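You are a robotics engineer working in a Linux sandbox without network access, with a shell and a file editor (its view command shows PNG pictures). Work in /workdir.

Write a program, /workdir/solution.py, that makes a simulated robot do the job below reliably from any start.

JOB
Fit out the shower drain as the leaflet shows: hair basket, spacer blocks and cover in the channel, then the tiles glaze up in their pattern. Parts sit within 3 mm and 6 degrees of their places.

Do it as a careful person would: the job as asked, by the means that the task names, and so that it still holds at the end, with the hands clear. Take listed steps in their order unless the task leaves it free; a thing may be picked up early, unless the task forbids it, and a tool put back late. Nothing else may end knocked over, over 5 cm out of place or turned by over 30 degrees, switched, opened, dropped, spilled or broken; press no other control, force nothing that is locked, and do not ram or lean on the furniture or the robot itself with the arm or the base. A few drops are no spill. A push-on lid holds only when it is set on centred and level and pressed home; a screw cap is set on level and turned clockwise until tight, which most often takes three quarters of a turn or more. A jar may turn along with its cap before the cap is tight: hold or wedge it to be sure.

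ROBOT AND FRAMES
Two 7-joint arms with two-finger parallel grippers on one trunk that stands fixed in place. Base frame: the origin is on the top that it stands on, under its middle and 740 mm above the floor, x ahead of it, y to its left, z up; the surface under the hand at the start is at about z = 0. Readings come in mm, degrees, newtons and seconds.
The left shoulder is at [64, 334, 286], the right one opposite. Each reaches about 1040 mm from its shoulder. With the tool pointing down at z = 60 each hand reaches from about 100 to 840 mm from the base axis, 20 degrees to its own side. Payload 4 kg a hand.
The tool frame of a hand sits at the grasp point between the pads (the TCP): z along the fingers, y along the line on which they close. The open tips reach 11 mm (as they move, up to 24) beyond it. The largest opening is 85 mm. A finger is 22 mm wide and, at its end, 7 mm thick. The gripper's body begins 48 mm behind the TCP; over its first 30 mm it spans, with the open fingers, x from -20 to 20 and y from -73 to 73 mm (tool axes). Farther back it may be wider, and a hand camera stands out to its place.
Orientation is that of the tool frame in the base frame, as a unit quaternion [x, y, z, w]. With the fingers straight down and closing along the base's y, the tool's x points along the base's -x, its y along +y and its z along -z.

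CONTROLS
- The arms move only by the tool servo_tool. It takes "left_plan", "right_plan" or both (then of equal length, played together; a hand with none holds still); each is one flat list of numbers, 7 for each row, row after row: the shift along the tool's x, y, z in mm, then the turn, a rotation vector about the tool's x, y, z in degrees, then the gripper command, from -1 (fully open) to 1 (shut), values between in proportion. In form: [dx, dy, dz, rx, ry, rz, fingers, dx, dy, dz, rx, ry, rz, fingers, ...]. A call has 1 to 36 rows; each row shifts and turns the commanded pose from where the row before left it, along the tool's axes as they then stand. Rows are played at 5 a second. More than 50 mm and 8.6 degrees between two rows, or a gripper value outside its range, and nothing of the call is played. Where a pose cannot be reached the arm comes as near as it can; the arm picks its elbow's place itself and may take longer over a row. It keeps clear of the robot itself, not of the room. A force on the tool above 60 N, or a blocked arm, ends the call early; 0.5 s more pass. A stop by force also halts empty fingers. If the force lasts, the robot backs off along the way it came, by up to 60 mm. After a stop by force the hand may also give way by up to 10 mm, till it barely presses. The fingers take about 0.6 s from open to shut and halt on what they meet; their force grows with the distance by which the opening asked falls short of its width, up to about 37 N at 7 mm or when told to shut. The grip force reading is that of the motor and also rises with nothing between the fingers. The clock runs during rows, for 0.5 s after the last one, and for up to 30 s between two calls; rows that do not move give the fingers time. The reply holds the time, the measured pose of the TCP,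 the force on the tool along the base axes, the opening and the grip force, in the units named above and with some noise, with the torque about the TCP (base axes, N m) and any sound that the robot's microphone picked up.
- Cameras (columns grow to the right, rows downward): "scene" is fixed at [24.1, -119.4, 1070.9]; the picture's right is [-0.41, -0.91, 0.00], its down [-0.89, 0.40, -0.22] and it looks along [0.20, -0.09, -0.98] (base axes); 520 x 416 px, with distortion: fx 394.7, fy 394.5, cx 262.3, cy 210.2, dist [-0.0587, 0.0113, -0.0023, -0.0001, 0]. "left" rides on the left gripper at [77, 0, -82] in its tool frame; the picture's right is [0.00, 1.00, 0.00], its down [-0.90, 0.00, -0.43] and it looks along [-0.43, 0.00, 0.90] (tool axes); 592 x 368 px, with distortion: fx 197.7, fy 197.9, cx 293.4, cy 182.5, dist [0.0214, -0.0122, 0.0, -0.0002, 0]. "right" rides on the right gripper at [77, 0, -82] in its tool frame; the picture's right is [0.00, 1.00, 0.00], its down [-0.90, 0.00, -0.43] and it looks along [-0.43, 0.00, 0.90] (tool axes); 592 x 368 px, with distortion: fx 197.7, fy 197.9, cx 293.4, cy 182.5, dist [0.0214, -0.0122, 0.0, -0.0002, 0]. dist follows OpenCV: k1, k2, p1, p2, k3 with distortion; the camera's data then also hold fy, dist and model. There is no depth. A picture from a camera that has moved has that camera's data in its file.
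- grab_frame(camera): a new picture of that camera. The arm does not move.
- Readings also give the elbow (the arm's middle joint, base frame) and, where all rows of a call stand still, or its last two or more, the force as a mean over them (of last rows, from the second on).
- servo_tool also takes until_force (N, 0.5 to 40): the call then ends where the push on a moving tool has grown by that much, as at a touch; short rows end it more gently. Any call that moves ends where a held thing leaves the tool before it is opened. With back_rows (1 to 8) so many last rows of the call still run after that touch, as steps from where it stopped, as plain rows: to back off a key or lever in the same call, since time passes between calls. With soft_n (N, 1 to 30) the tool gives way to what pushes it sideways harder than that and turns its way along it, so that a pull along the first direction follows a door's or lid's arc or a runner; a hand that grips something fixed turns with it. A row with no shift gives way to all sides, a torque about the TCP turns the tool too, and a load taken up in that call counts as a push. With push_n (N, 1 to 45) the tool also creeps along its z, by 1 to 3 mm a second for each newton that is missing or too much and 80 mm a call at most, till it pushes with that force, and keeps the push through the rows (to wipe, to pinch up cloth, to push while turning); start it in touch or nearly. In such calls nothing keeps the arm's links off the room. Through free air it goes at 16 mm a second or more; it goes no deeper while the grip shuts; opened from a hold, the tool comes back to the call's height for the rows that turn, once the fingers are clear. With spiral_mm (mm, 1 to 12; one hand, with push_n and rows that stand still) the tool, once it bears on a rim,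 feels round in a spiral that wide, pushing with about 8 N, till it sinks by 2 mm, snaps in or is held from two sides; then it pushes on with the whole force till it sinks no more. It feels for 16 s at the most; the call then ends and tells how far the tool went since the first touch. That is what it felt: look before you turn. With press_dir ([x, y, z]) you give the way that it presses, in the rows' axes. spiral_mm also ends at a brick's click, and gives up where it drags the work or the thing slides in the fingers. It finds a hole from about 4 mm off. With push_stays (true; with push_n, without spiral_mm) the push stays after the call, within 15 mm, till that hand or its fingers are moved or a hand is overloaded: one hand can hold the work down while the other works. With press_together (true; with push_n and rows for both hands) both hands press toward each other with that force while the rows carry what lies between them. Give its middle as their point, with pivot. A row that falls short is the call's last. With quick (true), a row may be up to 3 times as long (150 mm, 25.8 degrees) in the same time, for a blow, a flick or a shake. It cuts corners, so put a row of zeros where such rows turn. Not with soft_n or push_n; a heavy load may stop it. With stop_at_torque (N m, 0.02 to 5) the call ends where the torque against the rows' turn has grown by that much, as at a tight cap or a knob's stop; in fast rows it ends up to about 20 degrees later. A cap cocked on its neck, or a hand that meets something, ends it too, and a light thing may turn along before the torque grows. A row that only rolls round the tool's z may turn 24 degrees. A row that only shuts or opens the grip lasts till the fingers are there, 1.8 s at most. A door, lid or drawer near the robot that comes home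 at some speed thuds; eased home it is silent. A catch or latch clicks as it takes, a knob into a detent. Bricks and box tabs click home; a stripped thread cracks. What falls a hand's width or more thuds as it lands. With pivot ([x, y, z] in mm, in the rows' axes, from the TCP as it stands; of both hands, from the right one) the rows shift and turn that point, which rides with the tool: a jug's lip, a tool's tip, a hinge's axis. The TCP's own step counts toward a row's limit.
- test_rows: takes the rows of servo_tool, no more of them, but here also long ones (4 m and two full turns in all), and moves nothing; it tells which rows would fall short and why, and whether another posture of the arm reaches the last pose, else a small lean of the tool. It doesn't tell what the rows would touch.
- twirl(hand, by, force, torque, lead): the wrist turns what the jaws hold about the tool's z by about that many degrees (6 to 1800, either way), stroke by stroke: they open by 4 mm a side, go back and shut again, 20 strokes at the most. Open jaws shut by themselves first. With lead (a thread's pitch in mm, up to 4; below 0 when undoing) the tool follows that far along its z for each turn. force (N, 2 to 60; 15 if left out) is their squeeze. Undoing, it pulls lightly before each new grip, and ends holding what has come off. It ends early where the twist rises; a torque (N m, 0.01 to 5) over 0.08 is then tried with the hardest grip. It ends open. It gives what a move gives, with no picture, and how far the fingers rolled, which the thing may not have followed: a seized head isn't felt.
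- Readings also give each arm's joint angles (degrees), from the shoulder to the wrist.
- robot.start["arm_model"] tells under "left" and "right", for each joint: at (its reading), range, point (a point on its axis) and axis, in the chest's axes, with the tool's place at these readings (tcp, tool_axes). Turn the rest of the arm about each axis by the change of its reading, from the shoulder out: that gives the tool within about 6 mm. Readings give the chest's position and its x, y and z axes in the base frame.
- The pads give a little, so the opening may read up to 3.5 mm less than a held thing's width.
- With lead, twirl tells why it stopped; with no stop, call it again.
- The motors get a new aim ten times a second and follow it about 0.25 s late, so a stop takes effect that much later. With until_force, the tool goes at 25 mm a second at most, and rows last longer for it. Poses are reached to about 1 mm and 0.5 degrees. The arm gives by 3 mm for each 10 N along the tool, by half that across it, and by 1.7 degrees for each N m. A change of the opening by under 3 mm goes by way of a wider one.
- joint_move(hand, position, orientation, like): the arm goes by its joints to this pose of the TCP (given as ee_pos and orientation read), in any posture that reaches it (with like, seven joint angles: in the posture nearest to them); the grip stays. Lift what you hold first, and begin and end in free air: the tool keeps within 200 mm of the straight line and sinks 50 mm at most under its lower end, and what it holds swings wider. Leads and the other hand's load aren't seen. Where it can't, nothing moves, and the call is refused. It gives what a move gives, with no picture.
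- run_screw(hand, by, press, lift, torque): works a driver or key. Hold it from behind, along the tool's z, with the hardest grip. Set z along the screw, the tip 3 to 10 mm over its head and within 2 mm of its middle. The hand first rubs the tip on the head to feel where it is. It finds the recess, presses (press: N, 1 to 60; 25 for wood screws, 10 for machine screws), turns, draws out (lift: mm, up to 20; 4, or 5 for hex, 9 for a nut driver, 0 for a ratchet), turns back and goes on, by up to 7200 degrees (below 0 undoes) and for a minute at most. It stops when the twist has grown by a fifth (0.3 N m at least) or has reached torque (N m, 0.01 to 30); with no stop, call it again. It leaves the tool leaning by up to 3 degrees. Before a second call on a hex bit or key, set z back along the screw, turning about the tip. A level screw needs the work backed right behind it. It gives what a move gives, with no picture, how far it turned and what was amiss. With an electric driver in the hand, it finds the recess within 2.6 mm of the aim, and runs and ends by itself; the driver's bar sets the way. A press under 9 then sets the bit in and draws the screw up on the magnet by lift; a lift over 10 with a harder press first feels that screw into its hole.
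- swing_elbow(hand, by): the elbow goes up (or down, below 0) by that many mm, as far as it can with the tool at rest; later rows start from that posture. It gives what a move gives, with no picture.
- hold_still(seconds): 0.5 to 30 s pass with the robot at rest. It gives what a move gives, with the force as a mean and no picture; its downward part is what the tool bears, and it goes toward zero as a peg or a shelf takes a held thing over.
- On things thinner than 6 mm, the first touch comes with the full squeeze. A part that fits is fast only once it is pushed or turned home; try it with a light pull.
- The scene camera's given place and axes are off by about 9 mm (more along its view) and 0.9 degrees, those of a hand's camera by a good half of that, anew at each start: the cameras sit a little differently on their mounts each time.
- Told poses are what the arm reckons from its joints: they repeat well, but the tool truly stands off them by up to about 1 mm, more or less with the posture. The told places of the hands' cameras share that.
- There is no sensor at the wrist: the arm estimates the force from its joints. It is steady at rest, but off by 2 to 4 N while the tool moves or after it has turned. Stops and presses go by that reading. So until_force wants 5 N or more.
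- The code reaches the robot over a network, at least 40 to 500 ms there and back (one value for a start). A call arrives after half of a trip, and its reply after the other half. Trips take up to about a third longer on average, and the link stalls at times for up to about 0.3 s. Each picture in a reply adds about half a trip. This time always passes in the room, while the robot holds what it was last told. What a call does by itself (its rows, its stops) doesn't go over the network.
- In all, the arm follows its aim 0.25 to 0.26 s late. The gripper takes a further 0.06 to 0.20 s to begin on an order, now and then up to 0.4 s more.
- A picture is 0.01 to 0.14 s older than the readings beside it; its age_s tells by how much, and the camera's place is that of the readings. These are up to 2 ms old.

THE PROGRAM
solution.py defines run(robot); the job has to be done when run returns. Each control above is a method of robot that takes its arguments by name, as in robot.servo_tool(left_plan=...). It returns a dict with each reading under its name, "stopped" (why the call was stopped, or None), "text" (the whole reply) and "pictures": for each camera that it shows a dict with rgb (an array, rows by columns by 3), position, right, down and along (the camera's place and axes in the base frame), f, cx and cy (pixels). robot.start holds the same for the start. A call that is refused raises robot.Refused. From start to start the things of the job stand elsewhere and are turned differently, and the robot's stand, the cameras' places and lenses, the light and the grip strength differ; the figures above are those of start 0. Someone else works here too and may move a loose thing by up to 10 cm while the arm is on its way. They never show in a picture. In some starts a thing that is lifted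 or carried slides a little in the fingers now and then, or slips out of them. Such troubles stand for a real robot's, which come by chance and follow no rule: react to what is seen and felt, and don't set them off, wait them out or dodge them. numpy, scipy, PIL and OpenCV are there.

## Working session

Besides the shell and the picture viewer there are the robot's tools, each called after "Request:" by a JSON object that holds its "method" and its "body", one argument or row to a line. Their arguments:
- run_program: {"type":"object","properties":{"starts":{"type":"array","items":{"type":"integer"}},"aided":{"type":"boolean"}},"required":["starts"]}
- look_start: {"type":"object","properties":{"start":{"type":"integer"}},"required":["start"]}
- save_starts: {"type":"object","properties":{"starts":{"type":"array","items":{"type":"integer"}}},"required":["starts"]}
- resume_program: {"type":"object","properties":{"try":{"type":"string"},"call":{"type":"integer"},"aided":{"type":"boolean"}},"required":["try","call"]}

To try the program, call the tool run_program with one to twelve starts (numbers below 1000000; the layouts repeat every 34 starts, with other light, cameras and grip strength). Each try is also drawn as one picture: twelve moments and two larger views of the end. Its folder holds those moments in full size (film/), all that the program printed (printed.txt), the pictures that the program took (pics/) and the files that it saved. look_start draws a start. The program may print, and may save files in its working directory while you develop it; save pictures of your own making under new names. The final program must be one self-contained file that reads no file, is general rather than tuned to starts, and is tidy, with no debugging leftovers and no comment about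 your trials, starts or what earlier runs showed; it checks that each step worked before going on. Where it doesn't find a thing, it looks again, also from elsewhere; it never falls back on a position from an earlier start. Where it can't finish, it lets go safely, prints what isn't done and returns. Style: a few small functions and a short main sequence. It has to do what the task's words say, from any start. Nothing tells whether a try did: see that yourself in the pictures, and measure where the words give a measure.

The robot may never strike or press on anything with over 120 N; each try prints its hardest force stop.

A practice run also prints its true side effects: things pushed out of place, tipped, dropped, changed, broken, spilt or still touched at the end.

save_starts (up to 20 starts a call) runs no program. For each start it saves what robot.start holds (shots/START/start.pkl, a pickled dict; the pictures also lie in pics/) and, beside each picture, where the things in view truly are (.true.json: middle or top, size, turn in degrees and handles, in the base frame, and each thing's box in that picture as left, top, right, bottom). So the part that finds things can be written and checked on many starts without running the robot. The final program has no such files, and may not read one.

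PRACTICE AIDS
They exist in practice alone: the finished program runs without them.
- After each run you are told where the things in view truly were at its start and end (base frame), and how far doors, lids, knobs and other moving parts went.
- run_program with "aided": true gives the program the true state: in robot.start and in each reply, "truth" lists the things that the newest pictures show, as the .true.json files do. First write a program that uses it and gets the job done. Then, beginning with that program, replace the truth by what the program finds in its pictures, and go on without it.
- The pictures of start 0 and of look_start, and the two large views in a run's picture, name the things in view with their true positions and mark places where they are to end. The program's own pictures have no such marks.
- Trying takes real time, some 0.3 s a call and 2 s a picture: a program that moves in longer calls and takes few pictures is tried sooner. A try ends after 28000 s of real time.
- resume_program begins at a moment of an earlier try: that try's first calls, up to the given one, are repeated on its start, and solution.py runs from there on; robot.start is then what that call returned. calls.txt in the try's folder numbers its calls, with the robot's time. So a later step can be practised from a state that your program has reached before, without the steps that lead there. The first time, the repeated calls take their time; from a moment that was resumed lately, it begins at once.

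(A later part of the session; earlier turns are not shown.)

```bash
cd /workdir; cat dev/src/f_scene.py dev/src/g_plan.py
```

```text
# ---------------------------------------------------------------- the scene

STOCK = [(LEAFLET, '', 2), (CHANNEL, '', 1), (COVER, '', 1), (BASKET, '', 1), (SPACER, 'orange', 2)]
STOCK += [(TILE, colour, 2) for colour in PATTERN]
PARK = {'right': shift(200, -620, 380) @ pointing_down(90),
        'left': shift(340, 300, 400) @ pointing_down(90)}
SURVEY = {'right': [(360, -100, 0, 0), (400, -430, -40, -10), (230, -560, -110, 0),
                    (320, -300, -90, -10), (170, -130, -130, 0), (330, -250, 120, 0),
                    (170, -520, 120, -10)],
          'left': [(380, 200, 10, 0), (330, 30, 90, -10), (170, 130, 150, 0), (300, 150, -110, -10)]}
REACH, FAR_SIDE = (-150, 750, -800, 500), (200, 750, -800, 500)
OFFSETS = [flat(0, 0), flat(-40, 30, 0, 25), flat(30, -40, -30, -25)]
SURVEY_Z, LOW_THINGS, TALL_THINGS = 330.0, 80.0, 280.0
SURE, LIKELY, POSSIBLE = 0.53, 0.43, 0.35


class Scene:
    """The arms and what is known of the things on the table."""

    def __init__(self, robot):
        self.robot, self.shared = robot, dict(robot.start)
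        self.arms = {hand: Arm(robot, hand, self.shared) for hand in SIDE}
        self.things, self.spots, self.ceiling = [], [], TALL_THINGS
        self.unreached = {hand: [] for hand in SIDE}

    def every(self, kind, colour=''):
        return [thing for thing in self.things if thing.kind is kind and thing.colour == colour]

    def solids(self, *without):
        return [solid for thing in self.things if thing not in without for solid in thing.solids]

    def around(self, part, pose):
        """The solids near a part at a pose, without those that it stands on or in."""
        below = pose[:3, 3] - np.outer(np.arange(0, 70, 3), UP)
        return [solid for solid in self.solids(part) if 0 < solid.distance(below).min() < 350]

    def tall(self):
        return [solid for leaflet in self.every(LEAFLET) for solid in leaflet.solids]

    def look(self, arm):
        picture = self.robot.grab_frame(camera=arm.hand)['pictures'][arm.hand]
        idle = self.arms[other(arm.hand)]
        view = View(arm, picture, POST + arm_solids(arm.hand, arm.joints)[:2]
                    + arm_solids(idle.hand, idle.joints))
        view.uncover(self.tall())
        return view

    def move(self, arm, goal, load=None):
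        """Take the tool to a pose through free air; tell whether it came there."""
        balls = hand_balls(max(arm.asked, arm.opening))
        if load:
            points = apply(inv(arm.tool), load.points[::2])
            balls = np.r_[balls, np.c_[points, np.zeros(len(points))]]
        idle = self.arms[other(arm.hand)]
        solids = robot_solids(idle.hand, idle.joints) + self.tall()
        solids.append(box(2000, 2000, -100, self.ceiling))
        posture, room = inverse(arm.hand, goal)
        postures = room > 0 and route(arm.hand, arm.joints, posture, balls, solids)
        if postures and follow(arm, postures):
            return True
        self.unreached[arm.hand].append(posture)
        return False

    def park(self, arm):
        return self.move(arm, PARK[arm.hand])

    def travel(self, arm, goal, load=None):
        if not (self.park(self.arms[other(arm.hand)]) and self.move(arm, goal, load)):
            raise Trouble(f'the {arm.hand} hand did not get through')


def candidates(scene, kind, views, area, spread, z=0.0, most=14):
    """Things of a kind that the views show, each with its belief, the surest first."""
    screens, found = scene.solids(), []
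    scene.robot.hold_still(seconds=0.5)     # keeps the link alive through a long search
    for pose in scan(kind, views, area, z, most):
        pose = fit(kind, pose, views, spread, screens)
        if kind is LEAFLET and (support(kind, pose, views)[[0, 2]] > 0.6).any():
            lengthwise = pose @ shift(y=np.arange(-90, 90, 2.5))
            pose = max(lengthwise, key=lambda pose: belief(kind, pose, views))
            pose = fit(kind, pose, views, spread)
        sure = belief(kind, pose, views, screens)
        if sure > POSSIBLE:
            found.append((sure, Thing(kind, pose, colour_of(kind, pose, views, screens))))
    return sorted(found, key=lambda entry: -entry[0])


def stands_free(scene, thing):
    """Whether the upper half of a thing is clear of all that is known."""
    points = thing.points[np.tile(LATTICE[:, 2] >= 0, len(thing.solids))]
    return all(solid.distance(points).min() > -2.5 for solid in scene.solids(thing))


def take_stock(scene, views, least):
    """Add what the views show of the wanted things; tell the names of those still missing."""
    found, missing = {}, []
    for kind, colour, count in STOCK:
        if kind not in found and len(scene.every(kind, colour)) < count:
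            area, most = (FAR_SIDE, 40) if kind is LEAFLET else (REACH, 14)
            found[kind] = candidates(scene, kind, views, area, kind.spread(2), most=most)
        for sure, thing in found.get(kind, []):
            if (sure > least and thing.colour == colour and len(scene.every(kind, colour)) < count
                    and stands_free(scene, thing)):
                scene.things.append(thing)
        if kind is LEAFLET:
            for view in views:
                view.uncover(scene.tall())
        missing += [Thing(kind, None, colour).name] * (count - len(scene.every(kind, colour)))
    return missing


def overview(scene, offset):
    """Pictures of the whole table from both hands."""
    views = []
    for hand, stations in SURVEY.items():
        arm = scene.arms[hand]
        scene.park(scene.arms[other(hand)])
        for x, y, yaw, tilt in stations:
            if scene.move(arm, shift(x, y, SURVEY_Z) @ pointing_down(yaw, tilt) @ offset):
                views.append(scene.look(arm))
    return views


def survey(scene):
    """Calibrate the hand cameras and find everything, looking again for what is missing."""
    for arm in scene.arms.values():
        if arm.tool[2, 3] < SURVEY_Z:
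            arm.slide(shift(z=SURVEY_Z - arm.tool[2, 3]) @ arm.tool, 40)
    views = []
    for offset, least in zip(OFFSETS, (SURE, LIKELY, POSSIBLE)):
        views += overview(scene, offset)
        for arm in scene.arms.values():
            calibrate(arm, [view for view in views if view.arm is arm])
        for view in views:
            view.uncover(scene.tall())
        missing = take_stock(scene, views, least)
        if not missing:
            break
    else:
        raise Trouble('not found: ' + ', '.join(missing))
    scene.ceiling = LOW_THINGS
    places = [thing.pose[:2, 3] for thing in scene.things if thing.kind is not LEAFLET]
    between = np.round([(a + b) / 2 for a in places for b in places], -1)
    scene.spots = between[np.unique(between // 45, axis=0, return_index=True)[1]]


# ---------------------------------------------------------------- choosing how to move a part

TILTS = np.array([0, -10, 10, -17, 17, -24, 24, -31, 31, -38, 38])
TILT_COST = (TILTS / np.where(TILTS < 0, 25, 21)) ** 2
RELAY_COST, DRAG_COST, PLAY, HOVER_Z = 3.0, 4.0, 10.0, 100.0


@dataclass
class Way:
    """One hand's way of taking a part to a pose; without a width it drags the part."""
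    cost: float
    hand: str = ''
    width: float = 0.0
    hold: np.ndarray = None     # the tool in the part's frame
    start: np.ndarray = None
    goal: np.ndarray = None
    final: bool = False
    up: tuple = UP              # the line along which the hand comes and goes

    def lift(self, height):
        return shift(*np.multiply(self.up, height))

    @property
    def slack(self):
        """Ones for the shifts and the turn that the fingers leave free, in the part's axes."""
        closing = np.round(abs(self.hold[:3, 1]))
        return np.r_[1 - closing, closing]


def headroom(pose):
    """The height that lifts a part over all that lies about."""
    return max(HOVER_Z - pose[2, 3], 35)


def awkwardness(scene, hand, tools, opening, solids):
    """A cost for each path of tool poses (first axis), infinite where the arm cannot take it."""
    q, room = inverse(hand, tools)
    room = room.min(0)
    parked = robot_solids(other(hand), inverse(other(hand), PARK[other(hand)])[0])
    gap = np.zeros(room.shape)
    gap[room > 2] = clearance(hand, q[:, room > 2], hand_balls(opening),
                              parked + solids).min((0, -1))
    cost = 3 / room.clip(2) + 8 / (gap.clip(0) + 1) + abs(q[0, ..., 6]) / 400
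    for posture in scene.unreached[hand]:
        cost += 12 * np.exp(-np.linalg.norm(q - posture, axis=-1).min(0) / 15)
    return np.where(gap > 1, cost, np.inf)


def holds(grip, width, turns):
    """Tool poses in a part's frame, for each tilt about the closing line and each turn."""
    slope = np.sin(np.radians(TILTS))[:, None]
    return (turn('z', turns) @ grip @ shift(14 * slope, 0, 11 * abs(slope))
            @ pointing_down(0, TILTS[:, None]) @ shift(z=-tip_reach(width)))


def efforts(scene, part, pose, turns):
    """Cost of holding a part at a pose, by grip, hand, tilt and turn."""
    path = shift(z=np.linspace(0, headroom(pose), 5))[:, None, None] @ pose
    solids = scene.around(part, pose)
    return TILT_COST[:, None] / 2 + [
        [awkwardness(scene, hand, path @ holds(grip, width, turns), width + PLAY, solids)
         for hand in SIDE] for grip, width in part.kind.grips]


def room_for(scene, part, pose):
    """The gap between a part at a pose and all else."""
    solids = POST + scene.solids(part) + [arm_solids(hand, np.zeros(7))[0] for hand in SIDE]
    points = Thing(part.kind, pose).points
    return min(solid.distance(points).min() for solid in solids)


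def free_spots(scene, part):
    """Poses on the table at which a part can be set down for a change of grip."""
    yaws = np.arange(0, max(part.kind.symmetry, 1), 45)
    poses = [flat(x, y, 0, yaw) for x, y in scene.spots for yaw in yaws]
    return [pose for pose in poses if room_for(scene, part, pose) > 22]


def carry(kind, start, here, turns, goal, there, seats):
    """The easiest way between two poses with these efforts."""
    costs = here.min(-1) + there.min(-1)
    grip, hand, tilt = choice = np.unravel_index(costs.argmin(), costs.shape)
    place, width = kind.grips[grip]
    return Way(costs.min(), list(SIDE)[hand], width, holds(place, width, [0])[tilt, 0],
               start @ turn('z', turns[here[choice].argmin()]),
               goal @ turn('z', seats[there[choice].argmin()]))


def touches(part):
    """Poses of a shut hand whose lowest corner is on the part, and lines to come along."""
    lean, toward, spin = np.reshape(np.meshgrid(np.arange(0, 50, 8), np.arange(0, 360, 30),
                                                np.arange(0, 360, 30)), (3, -1))
    axes = pointing_down(toward, lean) @ turn('z', spin + toward)
    corner = np.clip(-8 * axes[:, 2, :2], -1, 1) * (11, 7)
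    tools = shift(*apply(part.pose, [part.kind.touch])[0]) @ axes @ shift(*-corner.T, -tip_reach(0))
    ups = np.r_[np.tile(UP, (len(tools), 1)), axes[:, :3, 2] / axes[:, 2:3, 2]]
    return np.r_[tools, tools], ups, np.r_[lean, lean + 1]


def drags(scene, part, onward, random):
    """Ways to slide a part to where it is easier to grip; `onward` rates such a pose."""
    goals = []
    for heading in np.radians(np.arange(0, 360, 30)):
        needed = min(4, room_for(scene, part, part.pose) - 0.5)
        for length in (20, 40, 60, 90, 120, 150):
            step = shift(length * np.cos(heading), length * np.sin(heading))
            goal = step @ part.pose
            room = room_for(scene, part, goal)
            if room < needed or np.linalg.norm(scene.spots - goal[:2, 3], axis=1).min() > 50:
                break
            goals.append((onward(goal) + length / 60 + 10 / (max(room, 0) + 3), step))
    goals = sorted((goal for goal in goals if goal[0] < np.inf), key=lambda goal: goal[0])[:12]
    tools, ups, leans = touches(part)
    rise = shift(*np.moveaxis(np.multiply.outer(np.linspace(0, HOVER_Z, 7), ups), -1, 0)) @ tools
    solids = scene.around(part, part.pose)
    for hand in SIDE if goals else ():
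        start = awkwardness(scene, hand, rise, 0, solids) + (leans / 25) ** 2 + random(len(tools))
        best = np.argsort(start)[:60]
        for rest, step in goals if start.min() < np.inf else ():
            across = from_steps(np.outer((0.25, 0.5, 0.75), to_steps(step)))[:, None] @ tools[best]
            path = np.r_[across, step @ rise[:, best]]
            costs = start[best] + awkwardness(scene, hand, path, 0, solids)
            k = best[costs.argmin()]
            yield Way(DRAG_COST + costs.min() / 2 + rest, hand, 0, inv(part.pose) @ tools[k],
                      part.pose, step @ part.pose, up=ups[k])


def plan(scene, part, target, doubt):
    """The next step toward a target: carry it there, change the grip first, or drag it free.

    `doubt` shuffles the choice, so that a step that failed is tried in another way.
    """
    kind, generator = part.kind, np.random.default_rng(doubt)
    turns = np.arange(0, 360, kind.symmetry or 30)
    seats = turns[::2] if kind is TILE else turns

    def random(shape):
        return min(doubt, 3) * generator.random(shape)

    def finish(pose, costs):
        return carry(kind, pose, costs, turns, target, there, seats)

    def onward(pose):
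        costs = efforts(scene, part, pose, turns)
        return min(finish(pose, costs).cost, costs.min() + RELAY_COST + 2)

    here, there = efforts(scene, part, part.pose, turns), efforts(scene, part, target, seats)
    here += random(here.shape)
    there += random(there.shape) / 2 + 1.5 * TILT_COST[:, None]
    there[1:] = np.inf
    best = finish(part.pose, here)
    best.final = True
    for spot in free_spots(scene, part) if best.cost > here.min() + RELAY_COST else ():
        between = efforts(scene, part, spot, turns)
        way = carry(kind, part.pose, here, turns, spot, between, turns)
        way.cost += (finish(spot, between).cost + RELAY_COST + apart(spot, target) / 1000
                     + random(None))
        best = min(best, way, key=lambda way: way.cost)
    if kind.touch and abs(part.pose[2, 3]) < 3 and best.cost > there.min() + DRAG_COST + 2:
        best = min([best, *drags(scene, part, onward, random)], key=lambda way: way.cost)
    if np.isinf(best.cost):
        raise Trouble(f'no hand can bring the {part.name}')
    return best
```

```bash
cd /workdir; cat dev/src/h_act.py; cat dev/tail_debug.py; cat dev/tail_drop.py; cat dev/build.sh
```

```text
# ---------------------------------------------------------------- looking closely

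@dataclass
class Step:
    """A part, the thing that it goes on, and its pose on that."""
    part: Thing
    base: Thing
    seat: np.ndarray
    tolerance: float = 4.5      # a part in a hole, on pins or in a cell cannot be far off
    felt: bool = False          # whether the part was felt to go right down

    @property
    def target(self):
        return self.base.pose @ self.seat

    @property
    def done(self):
        error = inv(self.target) @ self.part.pose
        swing = 120 * abs(error[1, 0]) if self.part.kind is COVER else 0
        return self.felt and np.linalg.norm(error[:3, 3]) + swing < self.tolerance


def recognise(scene, thing, views, spread):
    """Correct a thing's pose by a narrow or a wide fit; tell whether the pictures bear it out."""
    kind, screens = thing.shape, scene.solids(thing)
    poses = [fit(kind, thing.pose, views, widen * spread, screens) for widen in (1, 2.5)]
    beliefs = [belief(kind, pose, views, screens, groups=1) for pose in poses]
    best = np.argmax(np.multiply(beliefs, [match(kind, pose, views, screens) for pose in poses]))
    if beliefs[best] > POSSIBLE:
        thing.pose = poses[best]
    return beliefs[best] > POSSIBLE


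def look_round(scene, centre, sides, distances, hands=tuple(SIDE)):
    """Pictures of a place from several sides."""
    yaw, tilt, distance = np.reshape(np.meshgrid(np.arange(0, 360, 30), (0, -20, 20), distances),
                                     (3, -1))
    tools = shift(*centre) @ pointing_down(yaw, tilt) @ shift(-30, 0, -distance)
    solids = scene.tall() + [box(2000, 2000, -100, LOW_THINGS + 10)]
    costs = np.array([awkwardness(scene, hand, tools[None], WIDE_OPEN, solids) for hand in hands])
    costs += abs(tilt) / 20 + distance / 200
    views = []
    for _ in range(sides):
        hand, k = np.unravel_index(costs.argmin(), costs.shape)
        arm = scene.arms[hands[hand]]
        if costs.min() < np.inf and scene.park(scene.arms[other(arm.hand)]):
            arm.fingers(WIDE_OPEN)
            if scene.move(arm, tools[k]):
                views.append(scene.look(arm))
        alike = np.cos(np.radians(yaw - yaw[k]))
        costs += 2 * alike + 100 * (alike > 0.4)
        costs[hand] -= 1
    return views


def gauge(scene, thing, hand):
    """Measure the channel or cover at both ends; the hands' reckonings differ a little."""
    views = []
    for side in (1, -1):
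        places = apply(thing.pose, [(side * x, 0, thing.kind.level) for x in (120, 80, 40, 0)])
        looks = (look_round(scene, place, 2, (80, 130), [hand]) for place in places)
        views += next(filter(None, looks), [])
    if not recognise(scene, thing, views, thing.kind.spread(1.5)):
        raise Trouble(f'the {thing.name} is not where it was')
    thing.gauged[hand] = thing.pose
    return views


def search(scene, step, views, seated, astray):
    """The likeliest pose of a part: flat on the table or, if asked, in its seat or astray."""
    part, screens = step.part, scene.solids()
    kind, twins = part.kind, scene.every(part.kind, part.colour)
    for view in views:
        view.uncover(scene.tall() + [solid for twin in twins for solid in twin.solids])
    found = candidates(scene, kind, views, REACH, kind.spread(2))
    if seated:
        pose = fit(kind, step.target, views, kind.spread(1.5), screens)
        sure = belief(kind, pose, views, screens, groups=1 if kind is BASKET else 3)
        found.append((sure, Thing(kind, pose, colour_of(kind, pose, views, screens))))
    corners = scene.every(CHANNEL)[0].points[:, :2]
    on_channel = np.c_[corners.min(0) - 40, corners.max(0) + 40].ravel()
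    for area, z in [(REACH, 3)] + [(on_channel, z) for z in (46, 55, 65, 75)] if astray else ():
        found += [(sure - 0.05, thing) for sure, thing
                  in candidates(scene, kind, views, area, kind.spread(3, 4, 3), z, most=6)]
    found = [(sure, thing.pose) for sure, thing in found
             if sure > LIKELY and thing.colour == part.colour and stands_free(scene, thing)]
    return max(found, key=lambda entry: entry[0], default=(0, None))[1]


def find_again(scene, step):
    """Look for a part round its last known place, over the whole table and round its seat."""
    part = step.part
    scene.things.remove(part)
    views = look_round(scene, (*part.pose[:2, 3], 30), 3, (170, 250))
    pose = search(scene, step, views, step.felt, False)
    if pose is None:
        views += overview(scene, OFFSETS[0])
        pose = search(scene, step, views, step.felt, False)
    if pose is None:
        views = look_round(scene, step.target[:3, 3], 4, (110, 190)) + views
        pose = search(scene, step, views, True, True)
    if pose is None:
        pose = search(scene, step, overview(scene, OFFSETS[1]) + views[:4], True, True)
    scene.things.append(part)
    if pose is None:
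        raise Trouble(f'the {part.name} is nowhere to be seen')
    part.pose = pose
    part.gauged.clear()


# ---------------------------------------------------------------- handling the parts

NUDGES = [(0, 0), (1.2, 0), (-1.2, 0), (0, 1.2), (0, -1.2),
          (1.3, 1.3), (-1.3, -1.3), (1.3, -1.3), (-1.3, 1.3), (2.4, 0), (-2.4, 0)]
# The depth of each part's seat, and how far short of its floor the hand may stop.
ENTRY = {BASKET: (34, 7), SPACER: (10, 4), COVER: (2, 7), TILE: (4.4, 2.15)}
SLIDE = 1.8         # the least slide in the fingers that the camera tells


def holding(arm, way):
    return way.width - 5 < arm.opening < way.width + 4


def meets(arm, goal, pace):
    """Go down to a pose; tell whether something is in the way, as felt twice running."""
    opening = arm.opening
    for _ in range(5):
        if arm.steer(goal, pace, until_force=5):
            return False
        if arm.opening < opening - 3 or not arm.slide(shift(z=-2.5) @ arm.tool, 1.3, until_force=5):
            break
    return True


def withdraw(arm, way):
    """Lift the hand clear of all that lies about."""
    tips = arm.tool @ shift(z=tip_reach(arm.opening))
    arm.slide(way.lift(max(HOVER_Z + 6 - tips[2, 3], 1)) @ arm.tool, 15)


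def approach(scene, arm, part, way):
    """Come down to just over a part, and look at it twice on the way."""
    part.pose = way.start
    arm.fingers(way.width and way.width + PLAY)
    scene.travel(arm, way.lift(headroom(part.pose)) @ part.pose @ way.hold)
    for height in (22, 9):
        view = scene.look(arm)
        hidden = any(solid.hides(view.camera[:3, 3], part.points).mean() > 0.3 for solid in POST)
        if not (hidden or recognise(scene, part, [view], part.kind.close_spread(1.5))):
            raise Trouble(f'the {part.name} is not where it was')
        if not arm.steer(way.lift(height) @ part.pose @ way.hold, 5, until_force=10):
            raise Trouble(f'the way down to the {part.name} is blocked')


def drag(scene, arm, part, way):
    """Press on a part with the shut fingers and slide it along the table."""
    stroke = way.goal @ inv(way.start)
    approach(scene, arm, part, way)
    arm.steer(way.lift(-3) @ part.pose @ way.hold, 2, until_force=5)
    arm.slide(stroke @ arm.tool, 4, push_n=7, press_dir=(-arm.tool[2, :3]).tolist())
    part.pose = stroke @ part.pose
    withdraw(arm, way)
    if not recognise(scene, part, [scene.look(arm)], part.kind.spread(4)):
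        raise Trouble(f'the {part.name} did not follow the fingers')


def pick_up(scene, arm, part, way):
    """Grip a part and lift it; gives its pose in the tool's frame."""
    approach(scene, arm, part, way)
    over_walls = 2.0 * (part.kind is TILE and part.pose[2, 3] > COVER_Z)
    if not arm.steer(shift(z=over_walls) @ part.pose @ way.hold, 3, until_force=7):
        raise Trouble(f'the fingers do not get round the {part.name}')
    arm.fingers(way.width - 10)
    offset = from_steps(way.slack * to_steps(way.hold @ inv(arm.tool) @ part.pose))
    if holding(arm, way):
        arm.slide(shift(z=headroom(part.pose)) @ arm.tool, 15)
    else:
        arm.fingers(way.width + PLAY)
    if not holding(arm, way):
        raise Trouble(f'the {part.name} is not in the fingers')
    return inv(way.hold) @ offset


def check_grip(scene, arm, part, way, in_hand):
    """The held part's pose in the tool's frame as the camera shows it, apart from its height."""
    views, spread = [scene.look(arm)], part.kind.close_spread(0.5) * way.slack
    seen = fit(part.shape, part.pose, views, spread + (0, 0, SLIDE, 0, 0, 0))
    if seen[2, 3] > part.pose[2, 3] - SLIDE:
        seen = fit(part.shape, part.pose, views, spread)
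    return inv(arm.tool) @ shift(z=part.pose[2, 3] - seen[2, 3]) @ seen


def hover(scene, arm, part, way, in_hand, goal):
    """Carry a held part to over a pose; tell whether it came there."""
    arrived = holding(arm, way) and scene.move(
        arm, shift(z=headroom(goal)) @ goal @ inv(in_hand), replace(part, pose=arm.tool @ in_hand))
    part.pose = arm.tool @ in_hand
    return arrived and holding(arm, way)


def lower(arm, pose, entry):
    """Lower the tool gently to a pose; tell how far above it the tool was held up."""
    for height, pace in ((entry + 10, 4), (entry + 1.5, 2), (-6, 1.3)):
        if meets(arm, shift(z=height) @ pose, pace):
            break
    return arm.tool[2, 3] - pose[2, 3]


def feel_home(arm, step, way, goal, in_hand):
    """Lower a held part at places round its goal till it goes in; tell whether it did.

    It is in when it comes low enough or, should it have slid in the fingers, when it comes much
    lower at one place than at another.
    """
    (entry, short), heights = ENTRY[step.part.kind] if way.final else (6, 8), {}
    for nudge in NUDGES:
        if heights and np.ptp(list(heights.values())) > entry / 2:
            nudge = min(heights, key=heights.get)
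        heights[nudge] = held_up = lower(arm, goal @ shift(*nudge) @ inv(in_hand), entry)
        if not holding(arm, way):
            break
        if held_up < max(short, max(heights.values()) - entry / 2):
            return True
        if step.base.kind is COVER:
            step.base.gauged.clear()    # a tile that bears on it may push it along
        arm.slide(shift(z=max(entry + 10 - held_up, 4)) @ arm.tool, 4)
    return False


def put_down(scene, arm, step, way, in_hand):
    """Bring a held part over its goal and feel it down into place; tell whether that worked."""
    part, base = step.part, step.base
    seat = inv(base.pose) @ way.goal
    base.pose = base.gauged.get(arm.hand, base.pose)
    goal = base.pose @ seat
    if not hover(scene, arm, part, way, in_hand, goal):
        return False
    in_hand = check_grip(scene, arm, part, way, in_hand)
    seated = feel_home(arm, step, way, goal, in_hand)
    held = arm.tool @ in_hand
    part.pose = flat(*held[:2, 3], goal[2, 3], yaw_of(held))
    return seated


def let_go(arm, way):
    """Ease off, open the fingers a little and rise."""
    arm.slide(arm.tool)
    arm.fingers(way.width + 8)
    arm.slide(shift(z=25) @ arm.tool, 6)


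def put_back(scene, arm, part, way, in_hand, origin):
    """Set a held part down where it was taken from."""
    arm.slide(shift(z=headroom(arm.tool @ in_hand)) @ arm.tool, 10)
    hover(scene, arm, part, way, in_hand, origin)
    if holding(arm, way):
        lower(arm, shift(z=origin[2, 3] - part.pose[2, 3]) @ arm.tool, 0)
        let_go(arm, way)


def carry_over(scene, arm, step, way):
    """Take a part to the way's goal; if it will not go there, put it back."""
    part = step.part
    in_hand = pick_up(scene, arm, part, way)
    origin, step.felt = part.pose, False
    part.gauged.clear()
    if not put_down(scene, arm, step, way, in_hand):
        if holding(arm, way):
            put_back(scene, arm, part, way, in_hand, origin)
        raise Trouble(f'the {part.name} did not go into its place')
    let_go(arm, way)
    step.felt = way.final
    if not recognise(scene, part, [scene.look(arm)], part.kind.close_spread(0.7)):
        raise Trouble(f'the {part.name} is not seen where it was put')


# ---------------------------------------------------------------- the job

def leaflet_steps(scene):
    """The steps in the leaflet's order."""
    channel, cover = scene.every(CHANNEL)[0], scene.every(COVER)[0]
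    steps = [Step(scene.every(BASKET)[0], channel, shift(z=BASKET_Z))]
    steps += [Step(spacer, channel, flat(side * PIN_X, 0, FLOOR_Z, 90))
              for spacer, side in zip(scene.every(SPACER, 'orange'), (1, -1))]
    steps += [Step(cover, channel, shift(z=COVER_Z), tolerance=1.1)]
    steps += [Step(tile, cover, shift(side * (rank + 0.5) * CELL_PITCH, 0, CELL_FLOOR))
              for rank, colour in enumerate(PATTERN)
              for tile, side in zip(scene.every(TILE, colour), (1, -1))]
    return steps


def advance(scene, step, way):
    """Carry out one planned move of a part."""
    arm = scene.arms[way.hand]
    try:
        if way.width:
            carry_over(scene, arm, step, way)
        else:
            drag(scene, arm, step.part, way)
    finally:
        withdraw(arm, way)
    if way.final and step.part.kind is COVER:
        gauge(scene, step.part, way.hand)
        step.tolerance += 0.3


def fit_in(scene, step):
    """Bring a part to its seat, whatever it takes in grips, drags and fresh looks."""
    doubt = 0
    for _ in range(24):
        if step.done:
            return
        way = plan(scene, step.part, step.target, doubt)
        ungauged = [thing for thing in (step.base, step.part) if way.final
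                    and thing.kind in (CHANNEL, COVER) and way.hand not in thing.gauged]
        try:
            for thing in ungauged:
                gauge(scene, thing, way.hand)
            if not ungauged:
                advance(scene, step, way)
        except Trouble:
            doubt += 1
            find_again(scene, step)
    if not step.done:
        raise Trouble(f'the {step.part.name} does not sit in its place')


def inspect(scene, steps):
    """Look over the tiled cover and set right what is amiss."""
    cover, *tiling = [step for step in steps if step.part.kind in (COVER, TILE)]
    hand = max(cover.base.gauged)
    views = gauge(scene, cover.part, hand)
    cover.base.pose, cover.tolerance = cover.base.gauged[hand], 2.2
    for step in tiling:
        if not recognise(scene, step.part, views, TILE.spread(1)):
            find_again(scene, step)
    for step in [cover] + tiling:
        fit_in(scene, step)


def run(robot):
    scene, steps = Scene(robot), []
    try:
        survey(scene)
        steps = leaflet_steps(scene)
        for step in steps:
            fit_in(scene, step)
            if step.part.kind is TILE:
                step.base.tiled.append(step.seat)
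        inspect(scene, steps)
    except Trouble as trouble:
        undone = ', '.join(step.part.name for step in steps if not step.felt) or 'the check'
        print(f'Stopped: {trouble}. Not done: {undone if steps else "the whole job"}.')
    for arm in scene.arms.values():
        scene.park(arm)


# ================================================================ dev hooks
import pickle, time, traceback
np.set_printoptions(precision=2, suppress=True, linewidth=200)
LOG = []; STATE = {}
def P6(T): return '(%.1f %.1f %.1f | %.1f)' % (*T[:3, 3], yaw_of(T))
def T_(): return '%6.1f' % STATE['scene'].shared['t']
_Scene_init = Scene.__init__
def _init(self, robot): _Scene_init(self, robot); STATE['scene'] = self
Scene.__init__ = _init
_View_init = View.__init__
def _vinit(self, arm, picture, blockers):
    _View_init(self, arm, picture, blockers); sc = STATE['scene']; self.number = len(LOG)
    LOG.append(dict(hand=arm.hand, pic=picture, shared={k: v for k, v in sc.shared.items() if k not in ('pictures', 'truth', 'text')}, mount=arm.mount.copy(),
                    truth=sc.shared.get('truth'), things=[(t.kind.name, t.colour, t.pose.copy()) for t in sc.things], fits=[]))
View.__init__ = _vinit
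def note(scene, thing, view, before, ok):
    LOG[view.number]['fits'].append((thing.kind.name, before, thing.pose.copy(), ok, None, [(t.kind.name, t.pose.copy()) for t in scene.things if t is not thing]))
_look = Scene.look
def _slook(self, arm):
    robot = self.robot
    class Spy:
        def grab_frame(_, **k):
            r = robot.grab_frame(**k); self.shared['truth'] = r.get('truth'); return r
    self.robot = Spy()
    try: return _look(self, arm)
    finally: self.robot = robot
Scene.look = _slook
_recognise = recognise
def recognise(scene, thing, views, *a, **k):
    before = thing.pose.copy(); ok = _recognise(scene, thing, views, *a, **k)
    s = support(thing.kind, thing.pose, views, scene.solids(thing))
    print(T_(), ' v' + ','.join(str(v.number) for v in views), views and views[0].arm.hand[0], thing.name, ok, P6(thing.pose), 'd', to_steps(inv(before) @ thing.pose)[[0, 1, 5]], s, truth(thing.name, thing.pose))
    for v in views: note(scene, thing, v, before, ok)
    return ok
def truth(name, near):
    tr = [t for t in STATE['scene'].shared.get('truth') or [] if name.split()[-1] in t['name'] and 'leaflet' not in t['name']]
    tr = sorted(tr, key=lambda t: np.linalg.norm(np.array(t['centre']) - near[:3, 3]))
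    return '' if not tr else 'TRUE %s %s %s' % (tr[0]['centre'], tr[0]['yaw'], 'tilt %s' % tr[0].get('tilt'))
_feel_home = feel_home
def feel_home(arm, step, way, goal, in_hand):
    part = step.part; seen = arm.tool @ in_hand
    LOG[-1]['fits'].append((part.kind.name, part.pose.copy(), seen, True, None, []))
    print(T_(), ' v%d' % (len(LOG) - 1), 'held', part.name, P6(seen), 'dx', (inv(part.pose) @ seen)[:3, 3], truth(part.name, seen))
    STATE.update(step=step, goal=goal, held=in_hand, n=0)
    try: return _feel_home(arm, step, way, goal, in_hand)
    finally: STATE['step'] = None
_lower = lower
def lower(arm, pose, entry):
    up = _lower(arm, pose, entry)
    if STATE.get('step'):
        STATE['n'] += 1
        print(T_(), 'TRY', STATE['n'], arm.hand[0], STATE['step'].part.name, 'up %.1f' % up, 'gauge', to_steps(inv(STATE['goal']) @ arm.tool @ STATE['held'])[[0, 1, 5]])
    return up
_call = Arm.call
def _acall(self, control, aim, **arguments):
    ok = _call(self, control, aim, **arguments); sh = self.shared
    if 'position' not in arguments or not ok:
        print(T_(), '   ', self.hand[0], 'ok ' if ok else 'NO ', self.tool[:3, 3], 'miss', self.tool[:3, 3] - aim[:3, 3], 'op %.1f' % self.opening, 'F', self.reading('wrist_force'), (sh['stopped'] or '')[:90], 'G' if 'until_force' in arguments else '')
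    return ok
Arm.call = _acall
_plan = plan
def plan(scene, part, target, doubt):
    c = _plan(scene, part, target, doubt)
    print(T_(), 'PLAN', part.name, P6(part.pose), '->', P6(c.goal), c.hand, 'tilt %.0f lean %.0f cost %.1f' % (np.degrees(np.arcsin(-c.hold[2, 0])), np.degrees(np.arccos(min(1,-c.hold[2, 2]))), c.cost), getattr(c, 'width', ''), getattr(c, 'final', ''), 'doubt', doubt)
    return c
_survey = survey
def survey(scene):
    _survey(scene); print(T_(), 'surveyed', len(LOG))
    for t in scene.things: print('found', t.name, P6(t.pose))
_Trouble_init = Trouble.__init__
def _tinit(self, *a): _Trouble_init(self, *a); print(T_(), 'TROUBLE', *a)
Trouble.__init__ = _tinit
_done = Step.done.fget
def done(self):
    ok = _done(self); e = inv(self.target) @ self.part.pose
    if np.linalg.norm(e[:3, 3]) < 20: print(T_(), 'SEAT', self.part.name, ok, e[:3, 3], 'yaw %.1f tip %.1f' % ((yaw_of(e) + 45) % 90 - 45, np.degrees(np.arccos(min(1, e[2, 2])))))
    return ok
Step.done = property(done)
_find_again = find_again
def find_again(scene, step):
    _find_again(scene, step); part = step.part; print(T_(), 'FOUND', part.name, P6(part.pose), part.pose[2, :3])
_route = route
def route(hand, a, b, *r):
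    t = time.process_time(); w = _route(hand, a, b, *r)
    if w is None or len(w) > 3: print(T_(), 'ROUTE', hand, w and len(w), forward(hand, a)[3][:3, 3], forward(hand, b)[3][:3, 3], '%.1fs' % (time.process_time() - t))
    return w
_swing = Arm.swing
def _sw(self, q):
    ok = _swing(self, q)
    if not ok: print(T_(), 'SWINGFAIL', self.hand, self.joints, q, forward(self.hand, q)[3][:3, 3])
    return ok
Arm.swing = _sw
import builtins, io
LINES = []
def print(*a):
    f = io.StringIO(); builtins.print(*a, file=f); LINES.append(f.getvalue())
_run = run
def run(robot):
    try: _run(robot)
    except Exception: print('CRASH', traceback.format_exc()[-900:])
    finally:
        pickle.dump(LOG, open('full.pkl', 'wb'))
        sc = STATE['scene']
        if sc.every(CHANNEL): print('channel', P6(sc.every(CHANNEL)[0].pose), 'views', len(LOG), 't', T_())
        open('dbg.txt', 'w').write(''.join(LINES))
        builtins.print(''.join(l for l in LINES if any(k in l for k in ('TROUBLE', 'CRASH', 'Stopped', 'views')))[:250])


# ---- drop experiments
DROPS = []
def true_near(scene, part, xy):
    key = {'tile': part.colour + ' mosaic', 'spacer block': 'spacer', 'hair basket': 'basket', 'cover': 'drain cover'}[part.kind.name]
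    seen = {tuple(t['centre']): t for e in LOG[-7:] for t in e['truth'] or [] if key in t['name']}
    seen = [t for t in seen.values() if all(np.linalg.norm(np.subtract(t['centre'][:2], o.pose[:2, 3])) > 6 for o in scene.every(part.kind, part.colour) if o is not part)]
    return min(seen, key=lambda t: np.linalg.norm(np.subtract(t['centre'][:2], xy)), default=None)
def drop_it(scene, step, rng, along):
    part, channel = step.part, scene.every(CHANNEL)[0]
    for _ in range(4):
        way = plan(scene, part, step.target, 0); arm = scene.arms[way.hand]
        if way.final or not way.width and advance(scene, step, way): break
        if way.width: advance(scene, step, way)
    in_hand = pick_up(scene, arm, part, way)
    plain = part.kind is not TILE and rng.random() < 0.3
    for _ in range(12):
        goal = channel.pose @ flat(along, rng.choice([-1, 1]) * (rng.uniform(12, 62)), 0) @ inv(channel.pose) @ way.goal; goal[:2, 3] += channel.pose[:2, 3] - way.goal[:2, 3]
        if plain:
            spots = free_spots(scene, part); goal[:2, 3] = spots[rng.integers(len(spots))][:2, 3]
        goal = goal @ turn('z', rng.uniform(-45, 45)); goal[2, 3] = 0
        a = rng.uniform(0, 2 * np.pi); v = 20 * np.array([np.cos(a), np.sin(a)])
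        if hover(scene, arm, part, way, in_hand, shift(*-2.2 * v) @ goal): break
        if not holding(arm, way): return False
    d = arm.tool[:3, :3].T @ np.r_[v, 0]; shut, free = 1 - 2 * arm.asked / 85, 1 - 2 * (way.width + 12) / 85
    rows = [float(x) for f in (shut, free, free, free) for x in (*d, 0, 0, 0, f)]
    arm.call(scene.robot.servo_tool, shift(*4 * v) @ arm.tool, **{arm.hand + '_plan': rows}); arm.asked = way.width + 12
    arm.slide(shift(z=30) @ arm.tool)
    stop = (shift(*4 * v) @ part.pose)[:2, 3]; scene.things.remove(part); first = len(LOG)
    look_round(scene, (*stop, 30), 3, (170, 250)); scene.things.append(part)
    t = true_near(scene, part, stop); mid = len(LOG)
    if t: look_round(scene, t['centre'], 3, (90, 140))
    DROPS.append(dict(kind=part.kind.name, colour=part.colour, stop=stop, views=(first, mid, len(LOG)), truth=t, others=[(o.kind.name, o.colour, o.pose.copy()) for o in scene.things if o is not part]))
    local = lambda p: apply(inv(channel.pose), [[*p[:2], 0]])[0, :2].round()
    print(T_(), 'DROP', part.name, 'plain' if plain else local(goal[:2, 3]), 'v', first, t and (local(t['centre']), t['centre'][2], 'tilt', t['tilt'], t['foot_top_z']))
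    if t and t['tilt'] < 3:
        part.pose = flat(*t['centre'][:2], t['foot_top_z'][0], t['yaw'] + 90 * (part.kind is SPACER)); return t['foot_top_z'][0] < 2
    if t: part.pose = flat(*t['centre'][:2], t['foot_top_z'][0], t['yaw'])
    else: scene.things.remove(part)
def _run(robot):
    scene = Scene(robot); survey(scene); steps = leaflet_steps(scene)
    rng = np.random.default_rng(int(abs(scene.things[5].pose[0, 3]) * 1000)); covered = rng.random() < 0.45
    places = list(rng.permutation(np.linspace(-160, 160, 6)))
    for k, step in enumerate(steps):
        try:
            if covered and k < 4: fit_in(scene, step)
            elif k < 3:
                for _ in range(3):
                    if not drop_it(scene, step, rng, (0, 110, -110)[k] + rng.uniform(-45, 45)): break
            elif k > 3 and covered: drop_it(scene, step, rng, places.pop())
        except Trouble: 
            for arm in scene.arms.values():
                if arm.opening < 60: arm.slide(shift(z=max(140 - arm.tool[2, 3], 1)) @ arm.tool); arm.fingers(85)
        pickle.dump(DROPS, open('drops.pkl', 'wb'))
#!/bin/bash
cd /workdir; cat dev/src/*.py "$@" > solution.py; python3 -c "import ast;ast.parse(open('solution.py').read())"; wc -l solution.py
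```

```bash
cd /workdir; cat dev/load.py dev/t45.py dev/t46.py dev/t41.py dev/show.py
```

```text
import pickle,sys,glob,json,time
sys.path.insert(0,'/workdir/dev')
from view import sheet
exec(''.join(open(f).read() for f in sorted(glob.glob('/workdir/dev/src/*.py'))))
def truth_of(i):
    th={}
    for c in ('scene','left','right'):
        for t in json.load(open(f'/workdir/shots/{i%34}/pics/000_{c}.true.json'))['things']: th[(t['name'],tuple(t['centre']))]=t
    return list(th.values())
def load_survey(path):
    log=pickle.load(open(path,'rb')); shared=dict(log[0][2]); arms={h:Arm(None,h,shared) for h in SIDE}; V=[]
    for h,pic,sh,tr in log:
        shared.update(sh)
        V.append(View(arms[h],pic,POST+arm_solids(h,arms[h].joints)[:2]+arm_solids(other(h),arms[other(h)].joints)))
    return arms,V
def draw(view,items,crop=None,mask=True,screens=()):
    im=view.rgb.copy()
    if mask: im[view.open==0]=im[view.open==0]//2+np.uint8([60,0,60])
    for kind,pose in items:
        e,_=visible(kind,pose,view,screens)
        if len(e):
            for p in view.pixels(apply(pose,e[:,:3])): cv2.circle(im,(int(p[0]*16),int(p[1]*16)),10,(255,0,0) if kind is not SPACER else (0,0,255),-1,cv2.LINE_AA,4)
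    return im[::-1,::-1]
np.set_printoptions(precision=2,suppress=True,linewidth=200)
def survey_of(st):
    import os
    arms,V=load_survey(sorted(glob.glob(f'/workdir/runs/*_start{st}/log.pkl'))[-1]); f=f'/workdir/dev/mount{st}.pkl'
    if not os.path.exists(f):
        for h in SIDE: calibrate(arms[h],[v for v in V if v.arm.hand==h])
        pickle.dump({h:arms[h].mount for h in SIDE},open(f,'wb'))
    m=pickle.load(open(f,'rb'))
    for h in SIDE: arms[h].mount=m[h]
    for v in V: v.uncover([])
    return arms,V
KINDS={k.name:k for k in (TILE,SPACER,BASKET,COVER,CHANNEL,LEAFLET)}
def load_full(run):
    log=pickle.load(open(f'/workdir/runs/{run}/full.pkl','rb')); shared=dict(log[0]['shared']); V=[]; arms={}
    for h in SIDE:
        e=[e for e in log if e['hand']==h][0]; shared.update(e['shared']); shared['pictures']={h:e['pic']}; arms[h]=Arm(None,h,shared)
    for e in log:
        shared.update(e['shared']); h=e['hand']
        v=View(arms[h],e['pic'],POST+arm_solids(h,arms[h].joints)[:2]+arm_solids(other(h),arms[other(h)].joints)); v.entry=e; V.append(v)
        if np.ndim(e['mount'])==2: arms[h].mount=e['mount']
    for v in V: v.uncover([s for k,c,p in v.entry['things'] if k=='leaflet' for s in Thing(LEAFLET,p).solids])
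    return arms,V
def show_fits(v,crop=None):
    im=v.rgb.copy(); im[v.open==0]=im[v.open==0]//2+np.uint8([40,0,40])
    for name,before,after,ok,a,others in v.entry['fits']:
        sc=[s for k,p in others for s in Thing(KINDS[k],p).solids]
        e,_=visible(KINDS[name],after,v,sc)
        if len(e):
            for p in v.pixels(apply(after,e[:,:3])): cv2.circle(im,(int(p[0]*16),int(p[1]*16)),14,(255,0,0) if ok else (255,0,255),-1,cv2.LINE_AA,4)
    im=np.ascontiguousarray(im[::-1,::-1]); 
    return im if crop is None else im[crop[0]:crop[1],crop[2]:crop[3]]
def plot(xs,curves,title='',w=260,h=220,lo=0,hi=255,marks=()):
    im=np.full((h,w,3),255,np.uint8); X=lambda x:(x-xs[0])/(xs[-1]-xs[0])*(w-1)
    for x in range(int(np.ceil(xs[0])),int(xs[-1])+1):
        cv2.line(im,(int(X(x)),0),(int(X(x)),h),(150,150,150) if x%5==0 else (228,228,228))
        if x%5==0: cv2.putText(im,str(x),(int(X(x))+1,h-4),0,.4,(0,0,0))
    for m in marks: cv2.line(im,(int(X(m)),15),(int(X(m)),h-15),(255,0,255))
    for c,col in zip(curves,[(220,0,0),(0,150,0),(0,0,220),(0,0,0)]):
        cv2.polylines(im,[np.int32(np.c_[X(xs),h-1-(np.array(c)-lo)/(hi-lo)*(h-1)]*16)],False,col,1,cv2.LINE_AA,4)
    cv2.putText(im,title,(3,12),0,.42,(0,0,0)); cv2.rectangle(im,(0,0),(w-1,h-1),(0,0,0)); return im
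exec(open('/workdir/dev/load.py').read())
ims=[]
for a in sys.argv[1:]:
    st,vs=a.split(':'); arms,V=load_full('018_start'+st); D=pickle.load(open(f'/workdir/runs/018_start{st}/drops.pkl','rb'))
    for v0 in vs.split(','):
        d=[d for d in D if d['views'][0]==int(v0)][0]
        for k in (d['views'][0],d['views'][1],d['views'][1]+1):
            v=V[k]; p=np.int32(v.pixels(np.array([d['truth']['centre']]))[0]); r=int(75/np.linalg.norm(v.camera[:3,3]-d['truth']['centre'])*396)
            im=cv2.getRectSubPix(v.rgb,(2*r,2*r),tuple(map(float,p)))[::-1,::-1]; im=cv2.resize(im,(210,210),interpolation=cv2.INTER_CUBIC); cv2.putText(im,f'{st}:{k}',(3,14),0,.45,(255,0,255),1); ims.append(im)
sheet(ims,6)
exec(open('/workdir/dev/load.py').read())
def tints(kind,pose,views,screens=()):
    points = apply(pose, LATTICE[::4] * kind.body[0].half * (0.65, 0.65, 0) + (0, 0, kind.level)); o=[]
    for view in views:
        pixels = view.pixels(points); keep = view.sample(pixels, view.open) > 0
        if keep.mean() > 0.5:
            c=np.median(view.sample(pixels)[keep], 0)
            frame,size=ground((pose[0,3]-250,pose[0,3]+250,pose[1,3]-250,pose[1,3]+250),0,4); b,_=bare_table(view,frame,size)
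            t=np.median(view.from_above(frame,size)[b],0) if b.any() else c
            o.append((c,tint(c),tint(t)))
    return o
for run in sys.argv[1:]:
    arms,V=load_full(run); print(run)
    things=V[12].entry['things']
    for k,c,p in things:
        if c=='white':
            o=tints(TILE,p,V[:11]); c,t,tt=min(o,key=lambda e:e[0].sum()); print('  white',c,t,'table',tt)
    if run.startswith('018'):
      for d in pickle.load(open(f'/workdir/runs/{run}/drops.pkl','rb')):
        t=d['truth']
        if d['kind']=='tile' and t and t['tilt']==180:
            vs=V[d['views'][0]:d['views'][1]]; best=max((fit(TILE,flat(*t['centre'][:2],0,y),vs,TILE.spread(1.5)) for y in (t['yaw'],-t['yaw'])),key=lambda p:belief(TILE,p,vs))
            near=V[d['views'][1]:d['views'][2]]
            c,ti,tt=min(tints(TILE,best,vs+near),key=lambda e:e[0].sum()); print('  back ',c,ti,'table',tt,'belief %.2f %.2f'%(belief(TILE,best,vs),belief(TILE,best,near)))
# kinematic dry run: planner + router on truth layouts; args: seed, layouts
exec(open('/workdir/dev/t9.py').read().split("if __name__")[0])
seed=int(sys.argv[1]); LOGS=[]
def _swing(self,q): 
    T=forward(self.hand,q)[3]; self.shared[self.hand+'_joint angles']=q; self.shared[self.hand+'_ee_pos']=T[:3,3]; self.shared[self.hand+'_orientation']=Rotation.from_matrix(T[:3,:3]).as_quat(); self.aim=T; return True
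Arm.swing=_swing
Arm.slide=lambda self,goal,pace=0,**k: _swing(self,inverse(self.hand,goal)[0])
def _f(self,o): self.asked=o; self.shared[self.hand+'_opening']=o
Arm.fingers=_f
class V_: camera=shift(400,0,900)
Scene.look=lambda self,arm: V_
holding=lambda *a: True
recognise=lambda *a,**k: True
fit=lambda kind,pose,*a,**k: pose
def lower(arm,pose,entry): arm.slide(pose); return 0
def find_again(scene,step): pass
_route=route
def route(hand,a,b,*r):
    t=time.time(); w=_route(hand,a,b,*r); t=time.time()-t
    if w is None: pickle.dump((hand,a,b,r[0],[(x.pose,x.half,x.radius) for x in r[1]]),open('/tmp/noroute%d.pkl'%st,'wb'))
    if w is None: LOGS.append('NOROUTE(%s %s>%s %.0fs)'%(hand[0],forward(hand,a)[3][:3,3].round(),forward(hand,b)[3][:3,3].round(),t))
    elif len(w)>3 or t>3: LOGS.append('[%d %.0fs]'%(len(w),t))
    return w
_adv=advance
def advance(sc,step,c):
    p=step.part; tilt=np.degrees(np.arcsin(-c.hold[2,0]))
    LOGS.append((p.colour if p.kind is TILE else p.kind.name)[0].upper()+':'+(f'{c.hand[0]}{tilt:.0f}' if c.width else f'DRAG[{c.hand[0]}{np.degrees(np.arccos(min(1,-c.hold[2,2]))):.0f} {c.cost:.0f}]')+('x' if c.width==58 else '')+('' if c.final else '>')); _adv(sc,step,c)
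_lr=look_round
def look_round(sc,centre,sides,*a):
    v=_lr(sc,centre,sides,*a)
    if 0<len(v)<sides: LOGS.append('FEW%d(%s %s)'%(len(v),a[-1][0][0],np.round(centre)))
    return v
for st in (map(int,sys.argv[2:]) if sys.argv[2:] else range(34)):
    sc=truth_scene(st); LOGS.clear(); t=time.time(); rng=np.random.default_rng(seed*100+st)
    for h in SIDE: _swing(sc.arms[h],inverse(h,PARK[h])[0])
    steps=leaflet_steps(sc)
    for step in steps:
        p=step.part
        for _ in range(20 if seed else 0):
            a=rng.uniform(0,7); r=rng.uniform(30,100); P=shift(r*np.cos(a),r*np.sin(a))@p.pose@turn('z',rng.uniform(-40,40))
            if room_for(sc,p,P)>8 and P[0,3]>-60 and P[1,3]>sc.things[0].pose[1,3]-200: p.pose=P; break
        try: fit_in(sc,step)
        except Trouble as e: LOGS.append('FAIL(%s %s)'%(e,p.pose[:2,3].round())); p.pose=step.target
    print(st,sc.things[0].pose[:2,3],' '.join(LOGS),'%.0fs'%(time.time()-t),flush=True)
exec(open('/workdir/dev/load.py').read())
arms,V=load_full(sys.argv[1]); ims=[]
full='f' in sys.argv[2:]
for k in [a for a in sys.argv[2:] if a!='f']:
    im=np.ascontiguousarray(show_fits(V[int(k)],None if full else (120,736,312,872))); cv2.putText(im,k,(5,30),0,1,(0,255,255),2); ims.append(im)
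sheet(ims,2 if full else 3,s=0.62 if full else 0.85)
```

```bash
cd /workdir; for r in runs/018_*; do echo $r; grep -E 'DROP|TROUBLE' $r/dbg.txt | cut -c1-170; done
```

```text
runs/018_start213
 673.1 DROP green tile [32. 31.] v 52 (array([23., 93.]), 6.0, 'tilt', 180, [0.0, 11.0])
 779.8 DROP green tile [-32. -62.] v 60 (array([ -62., -169.]), 6.0, 'tilt', 180, [0.0, 11.0])
 893.4 DROP white tile [-96. -26.] v 68 (array([-98., -81.]), 6.0, 'tilt', 0, [0.0, 11.0])
1010.5 DROP white tile [-160.   38.] v 76 (array([-183.,   72.]), 12.0, 'tilt', 163, [0.0, 23.0])
1131.8 DROP blue tile [96. 49.] v 84 (array([112., 151.]), 6.0, 'tilt', 180, [0.0, 11.0])
1248.1 DROP blue tile [160. -56.] v 92 (array([188., -93.]), 6.0, 'tilt', 180, [0.0, 11.0])
runs/018_start249
 241.7 DROP hair basket [44. 50.] v 13 (array([ 25., 141.]), 21.0, 'tilt', 90, [-7.0, 48.0])
 347.6 DROP orange spacer block [118.  35.] v 21 (array([107., 107.]), 15.0, 'tilt', 178, [7.0, 23.0])
 469.3 DROP orange spacer block [-102.  -29.] v 29 (array([-120.,  -13.]), 63.0, 'tilt', 21, [46.0, 80.0])
runs/018_start286
 207.7 DROP hair basket [ 34. -51.] v 13 (array([ -5., -54.]), 20.0, 'tilt', 90, [-9.0, 49.0])
 309.2 DROP orange spacer block [87. 30.] v 21 (array([83., -2.]), 53.0, 'tilt', 180, [46.0, 60.0])
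 324.0 TROUBLE the orange spacer block is not where it was
runs/018_start403
 207.5 DROP hair basket plain v 13 (array([-335.,  -21.]), 23.0, 'tilt', 0, [0.0, 47.0])
 307.7 DROP hair basket [ 3. 31.] v 21 (array([-2., -9.]), 53.0, 'tilt', 76, [23.0, 83.0])
 494.3 DROP orange spacer block [143.  47.] v 36 (array([ 90., 134.]), 15.0, 'tilt', 7, [4.0, 25.0])
 611.9 DROP orange spacer block plain v 44 (array([-367., -104.]), 7.0, 'tilt', 0, [0.0, 14.0])
 726.6 DROP orange spacer block [-150.  -22.] v 52 (array([-367., -104.]), 7.0, 'tilt', 0, [0.0, 14.0])
 733.1 TROUBLE the orange spacer block is not where it was
runs/018_start433
 250.6 DROP hair basket [ 38. -57.] v 13 (array([  43., -171.]), 23.0, 'tilt', 0, [0.0, 47.0])
 364.4 DROP hair basket [-13.  46.] v 21 (array([-25.,  61.]), 29.0, 'tilt', 39, [-5.0, 64.0])
 554.5 DROP orange spacer block [134.  29.] v 33 (array([124., 115.]), 15.0, 'tilt', 178, [7.0, 23.0])
 681.3 DROP orange spacer block [-92. -13.] v 41 (array([-92.,  -4.]), 53.0, 'tilt', 0, [46.0, 60.0])
runs/018_start480
 231.1 DROP hair basket plain v 13 (array([-260.,  -10.]), 23.0, 'tilt', 0, [0.0, 47.0])
 250.2 TROUBLE the hair basket is not where it was
 407.9 DROP orange spacer block [123.  25.] v 26 (array([156., 101.]), 7.0, 'tilt', 180, [0.0, 14.0])
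 496.7 DROP orange spacer block [-98.  45.] v 34 (array([-98.,  12.]), 63.0, 'tilt', 20, [46.0, 80.0])
runs/018_start570
 143.2 TROUBLE the hair basket is not where it was
 305.2 DROP orange spacer block [148. -60.] v 19 (array([ 117., -142.]), 7.0, 'tilt', 180, [0.0, 14.0])
 408.3 DROP orange spacer block [-72. -38.] v 27 (array([-54., -36.]), 70.0, 'tilt', 0, [63.0, 77.0])
runs/018_start611
 250.4 TROUBLE the orange spacer block is not where it was
 729.4 DROP green tile [-32.  19.] v 50 (array([-40.,   7.]), 73.0, 'tilt', 2, [67.0, 80.0])
 853.9 DROP green tile [-96.  13.] v 58 (array([-90.,  11.]), 79.0, 'tilt', 12, [68.0, 89.0])
 853.9 TROUBLE no hand can bring the white tile
 992.6 DROP white tile [-160.  -15.] v 66 (array([-247.,  -27.]), 6.0, 'tilt', 180, [0.0, 11.0])
 992.6 TROUBLE no hand can bring the blue tile
1120.2 DROP blue tile [32. 32.] v 74 (array([30., 79.]), 6.0, 'tilt', 180, [0.0, 11.0])
runs/018_start633
 806.5 DROP green tile [96. 16.] v 60 (array([-303.,  180.]), 11.0, 'tilt', 15, [0.0, 23.0])
 929.7 DROP green tile [-160.   49.] v 68 (array([-268.,   80.]), 6.0, 'tilt', 180, [0.0, 11.0])
1044.9 DROP white tile [ 32. -53.] v 76 (array([ 40., -60.]), 13.0, 'tilt', 162, [0.0, 26.0])
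1164.9 DROP white tile [-32.  17.] v 84 (array([-50.,  21.]), 74.0, 'tilt', 3, [67.0, 81.0])
1286.9 DROP blue tile [160. -46.] v 92 (array([-366.,   81.]), 6.0, 'tilt', 0, [0.0, 11.0])
1399.5 DROP blue tile [-96.  38.] v 100 (array([-101.,  137.]), 6.0, 'tilt', 180, [0.0, 11.0])
runs/018_start659
 273.4 DROP hair basket [ -0. -26.] v 13 (array([-1.,  3.]), 42.0, 'tilt', 153, [9.0, 75.0])
 398.0 DROP orange spacer block [147.  14.] v 21 (array([129.,   7.]), 62.0, 'tilt', 19, [46.0, 78.0])
 521.8 DROP orange spacer block [-75.  60.] v 29 (array([-16., 121.]), 14.0, 'tilt', 0, [7.0, 21.0])
```

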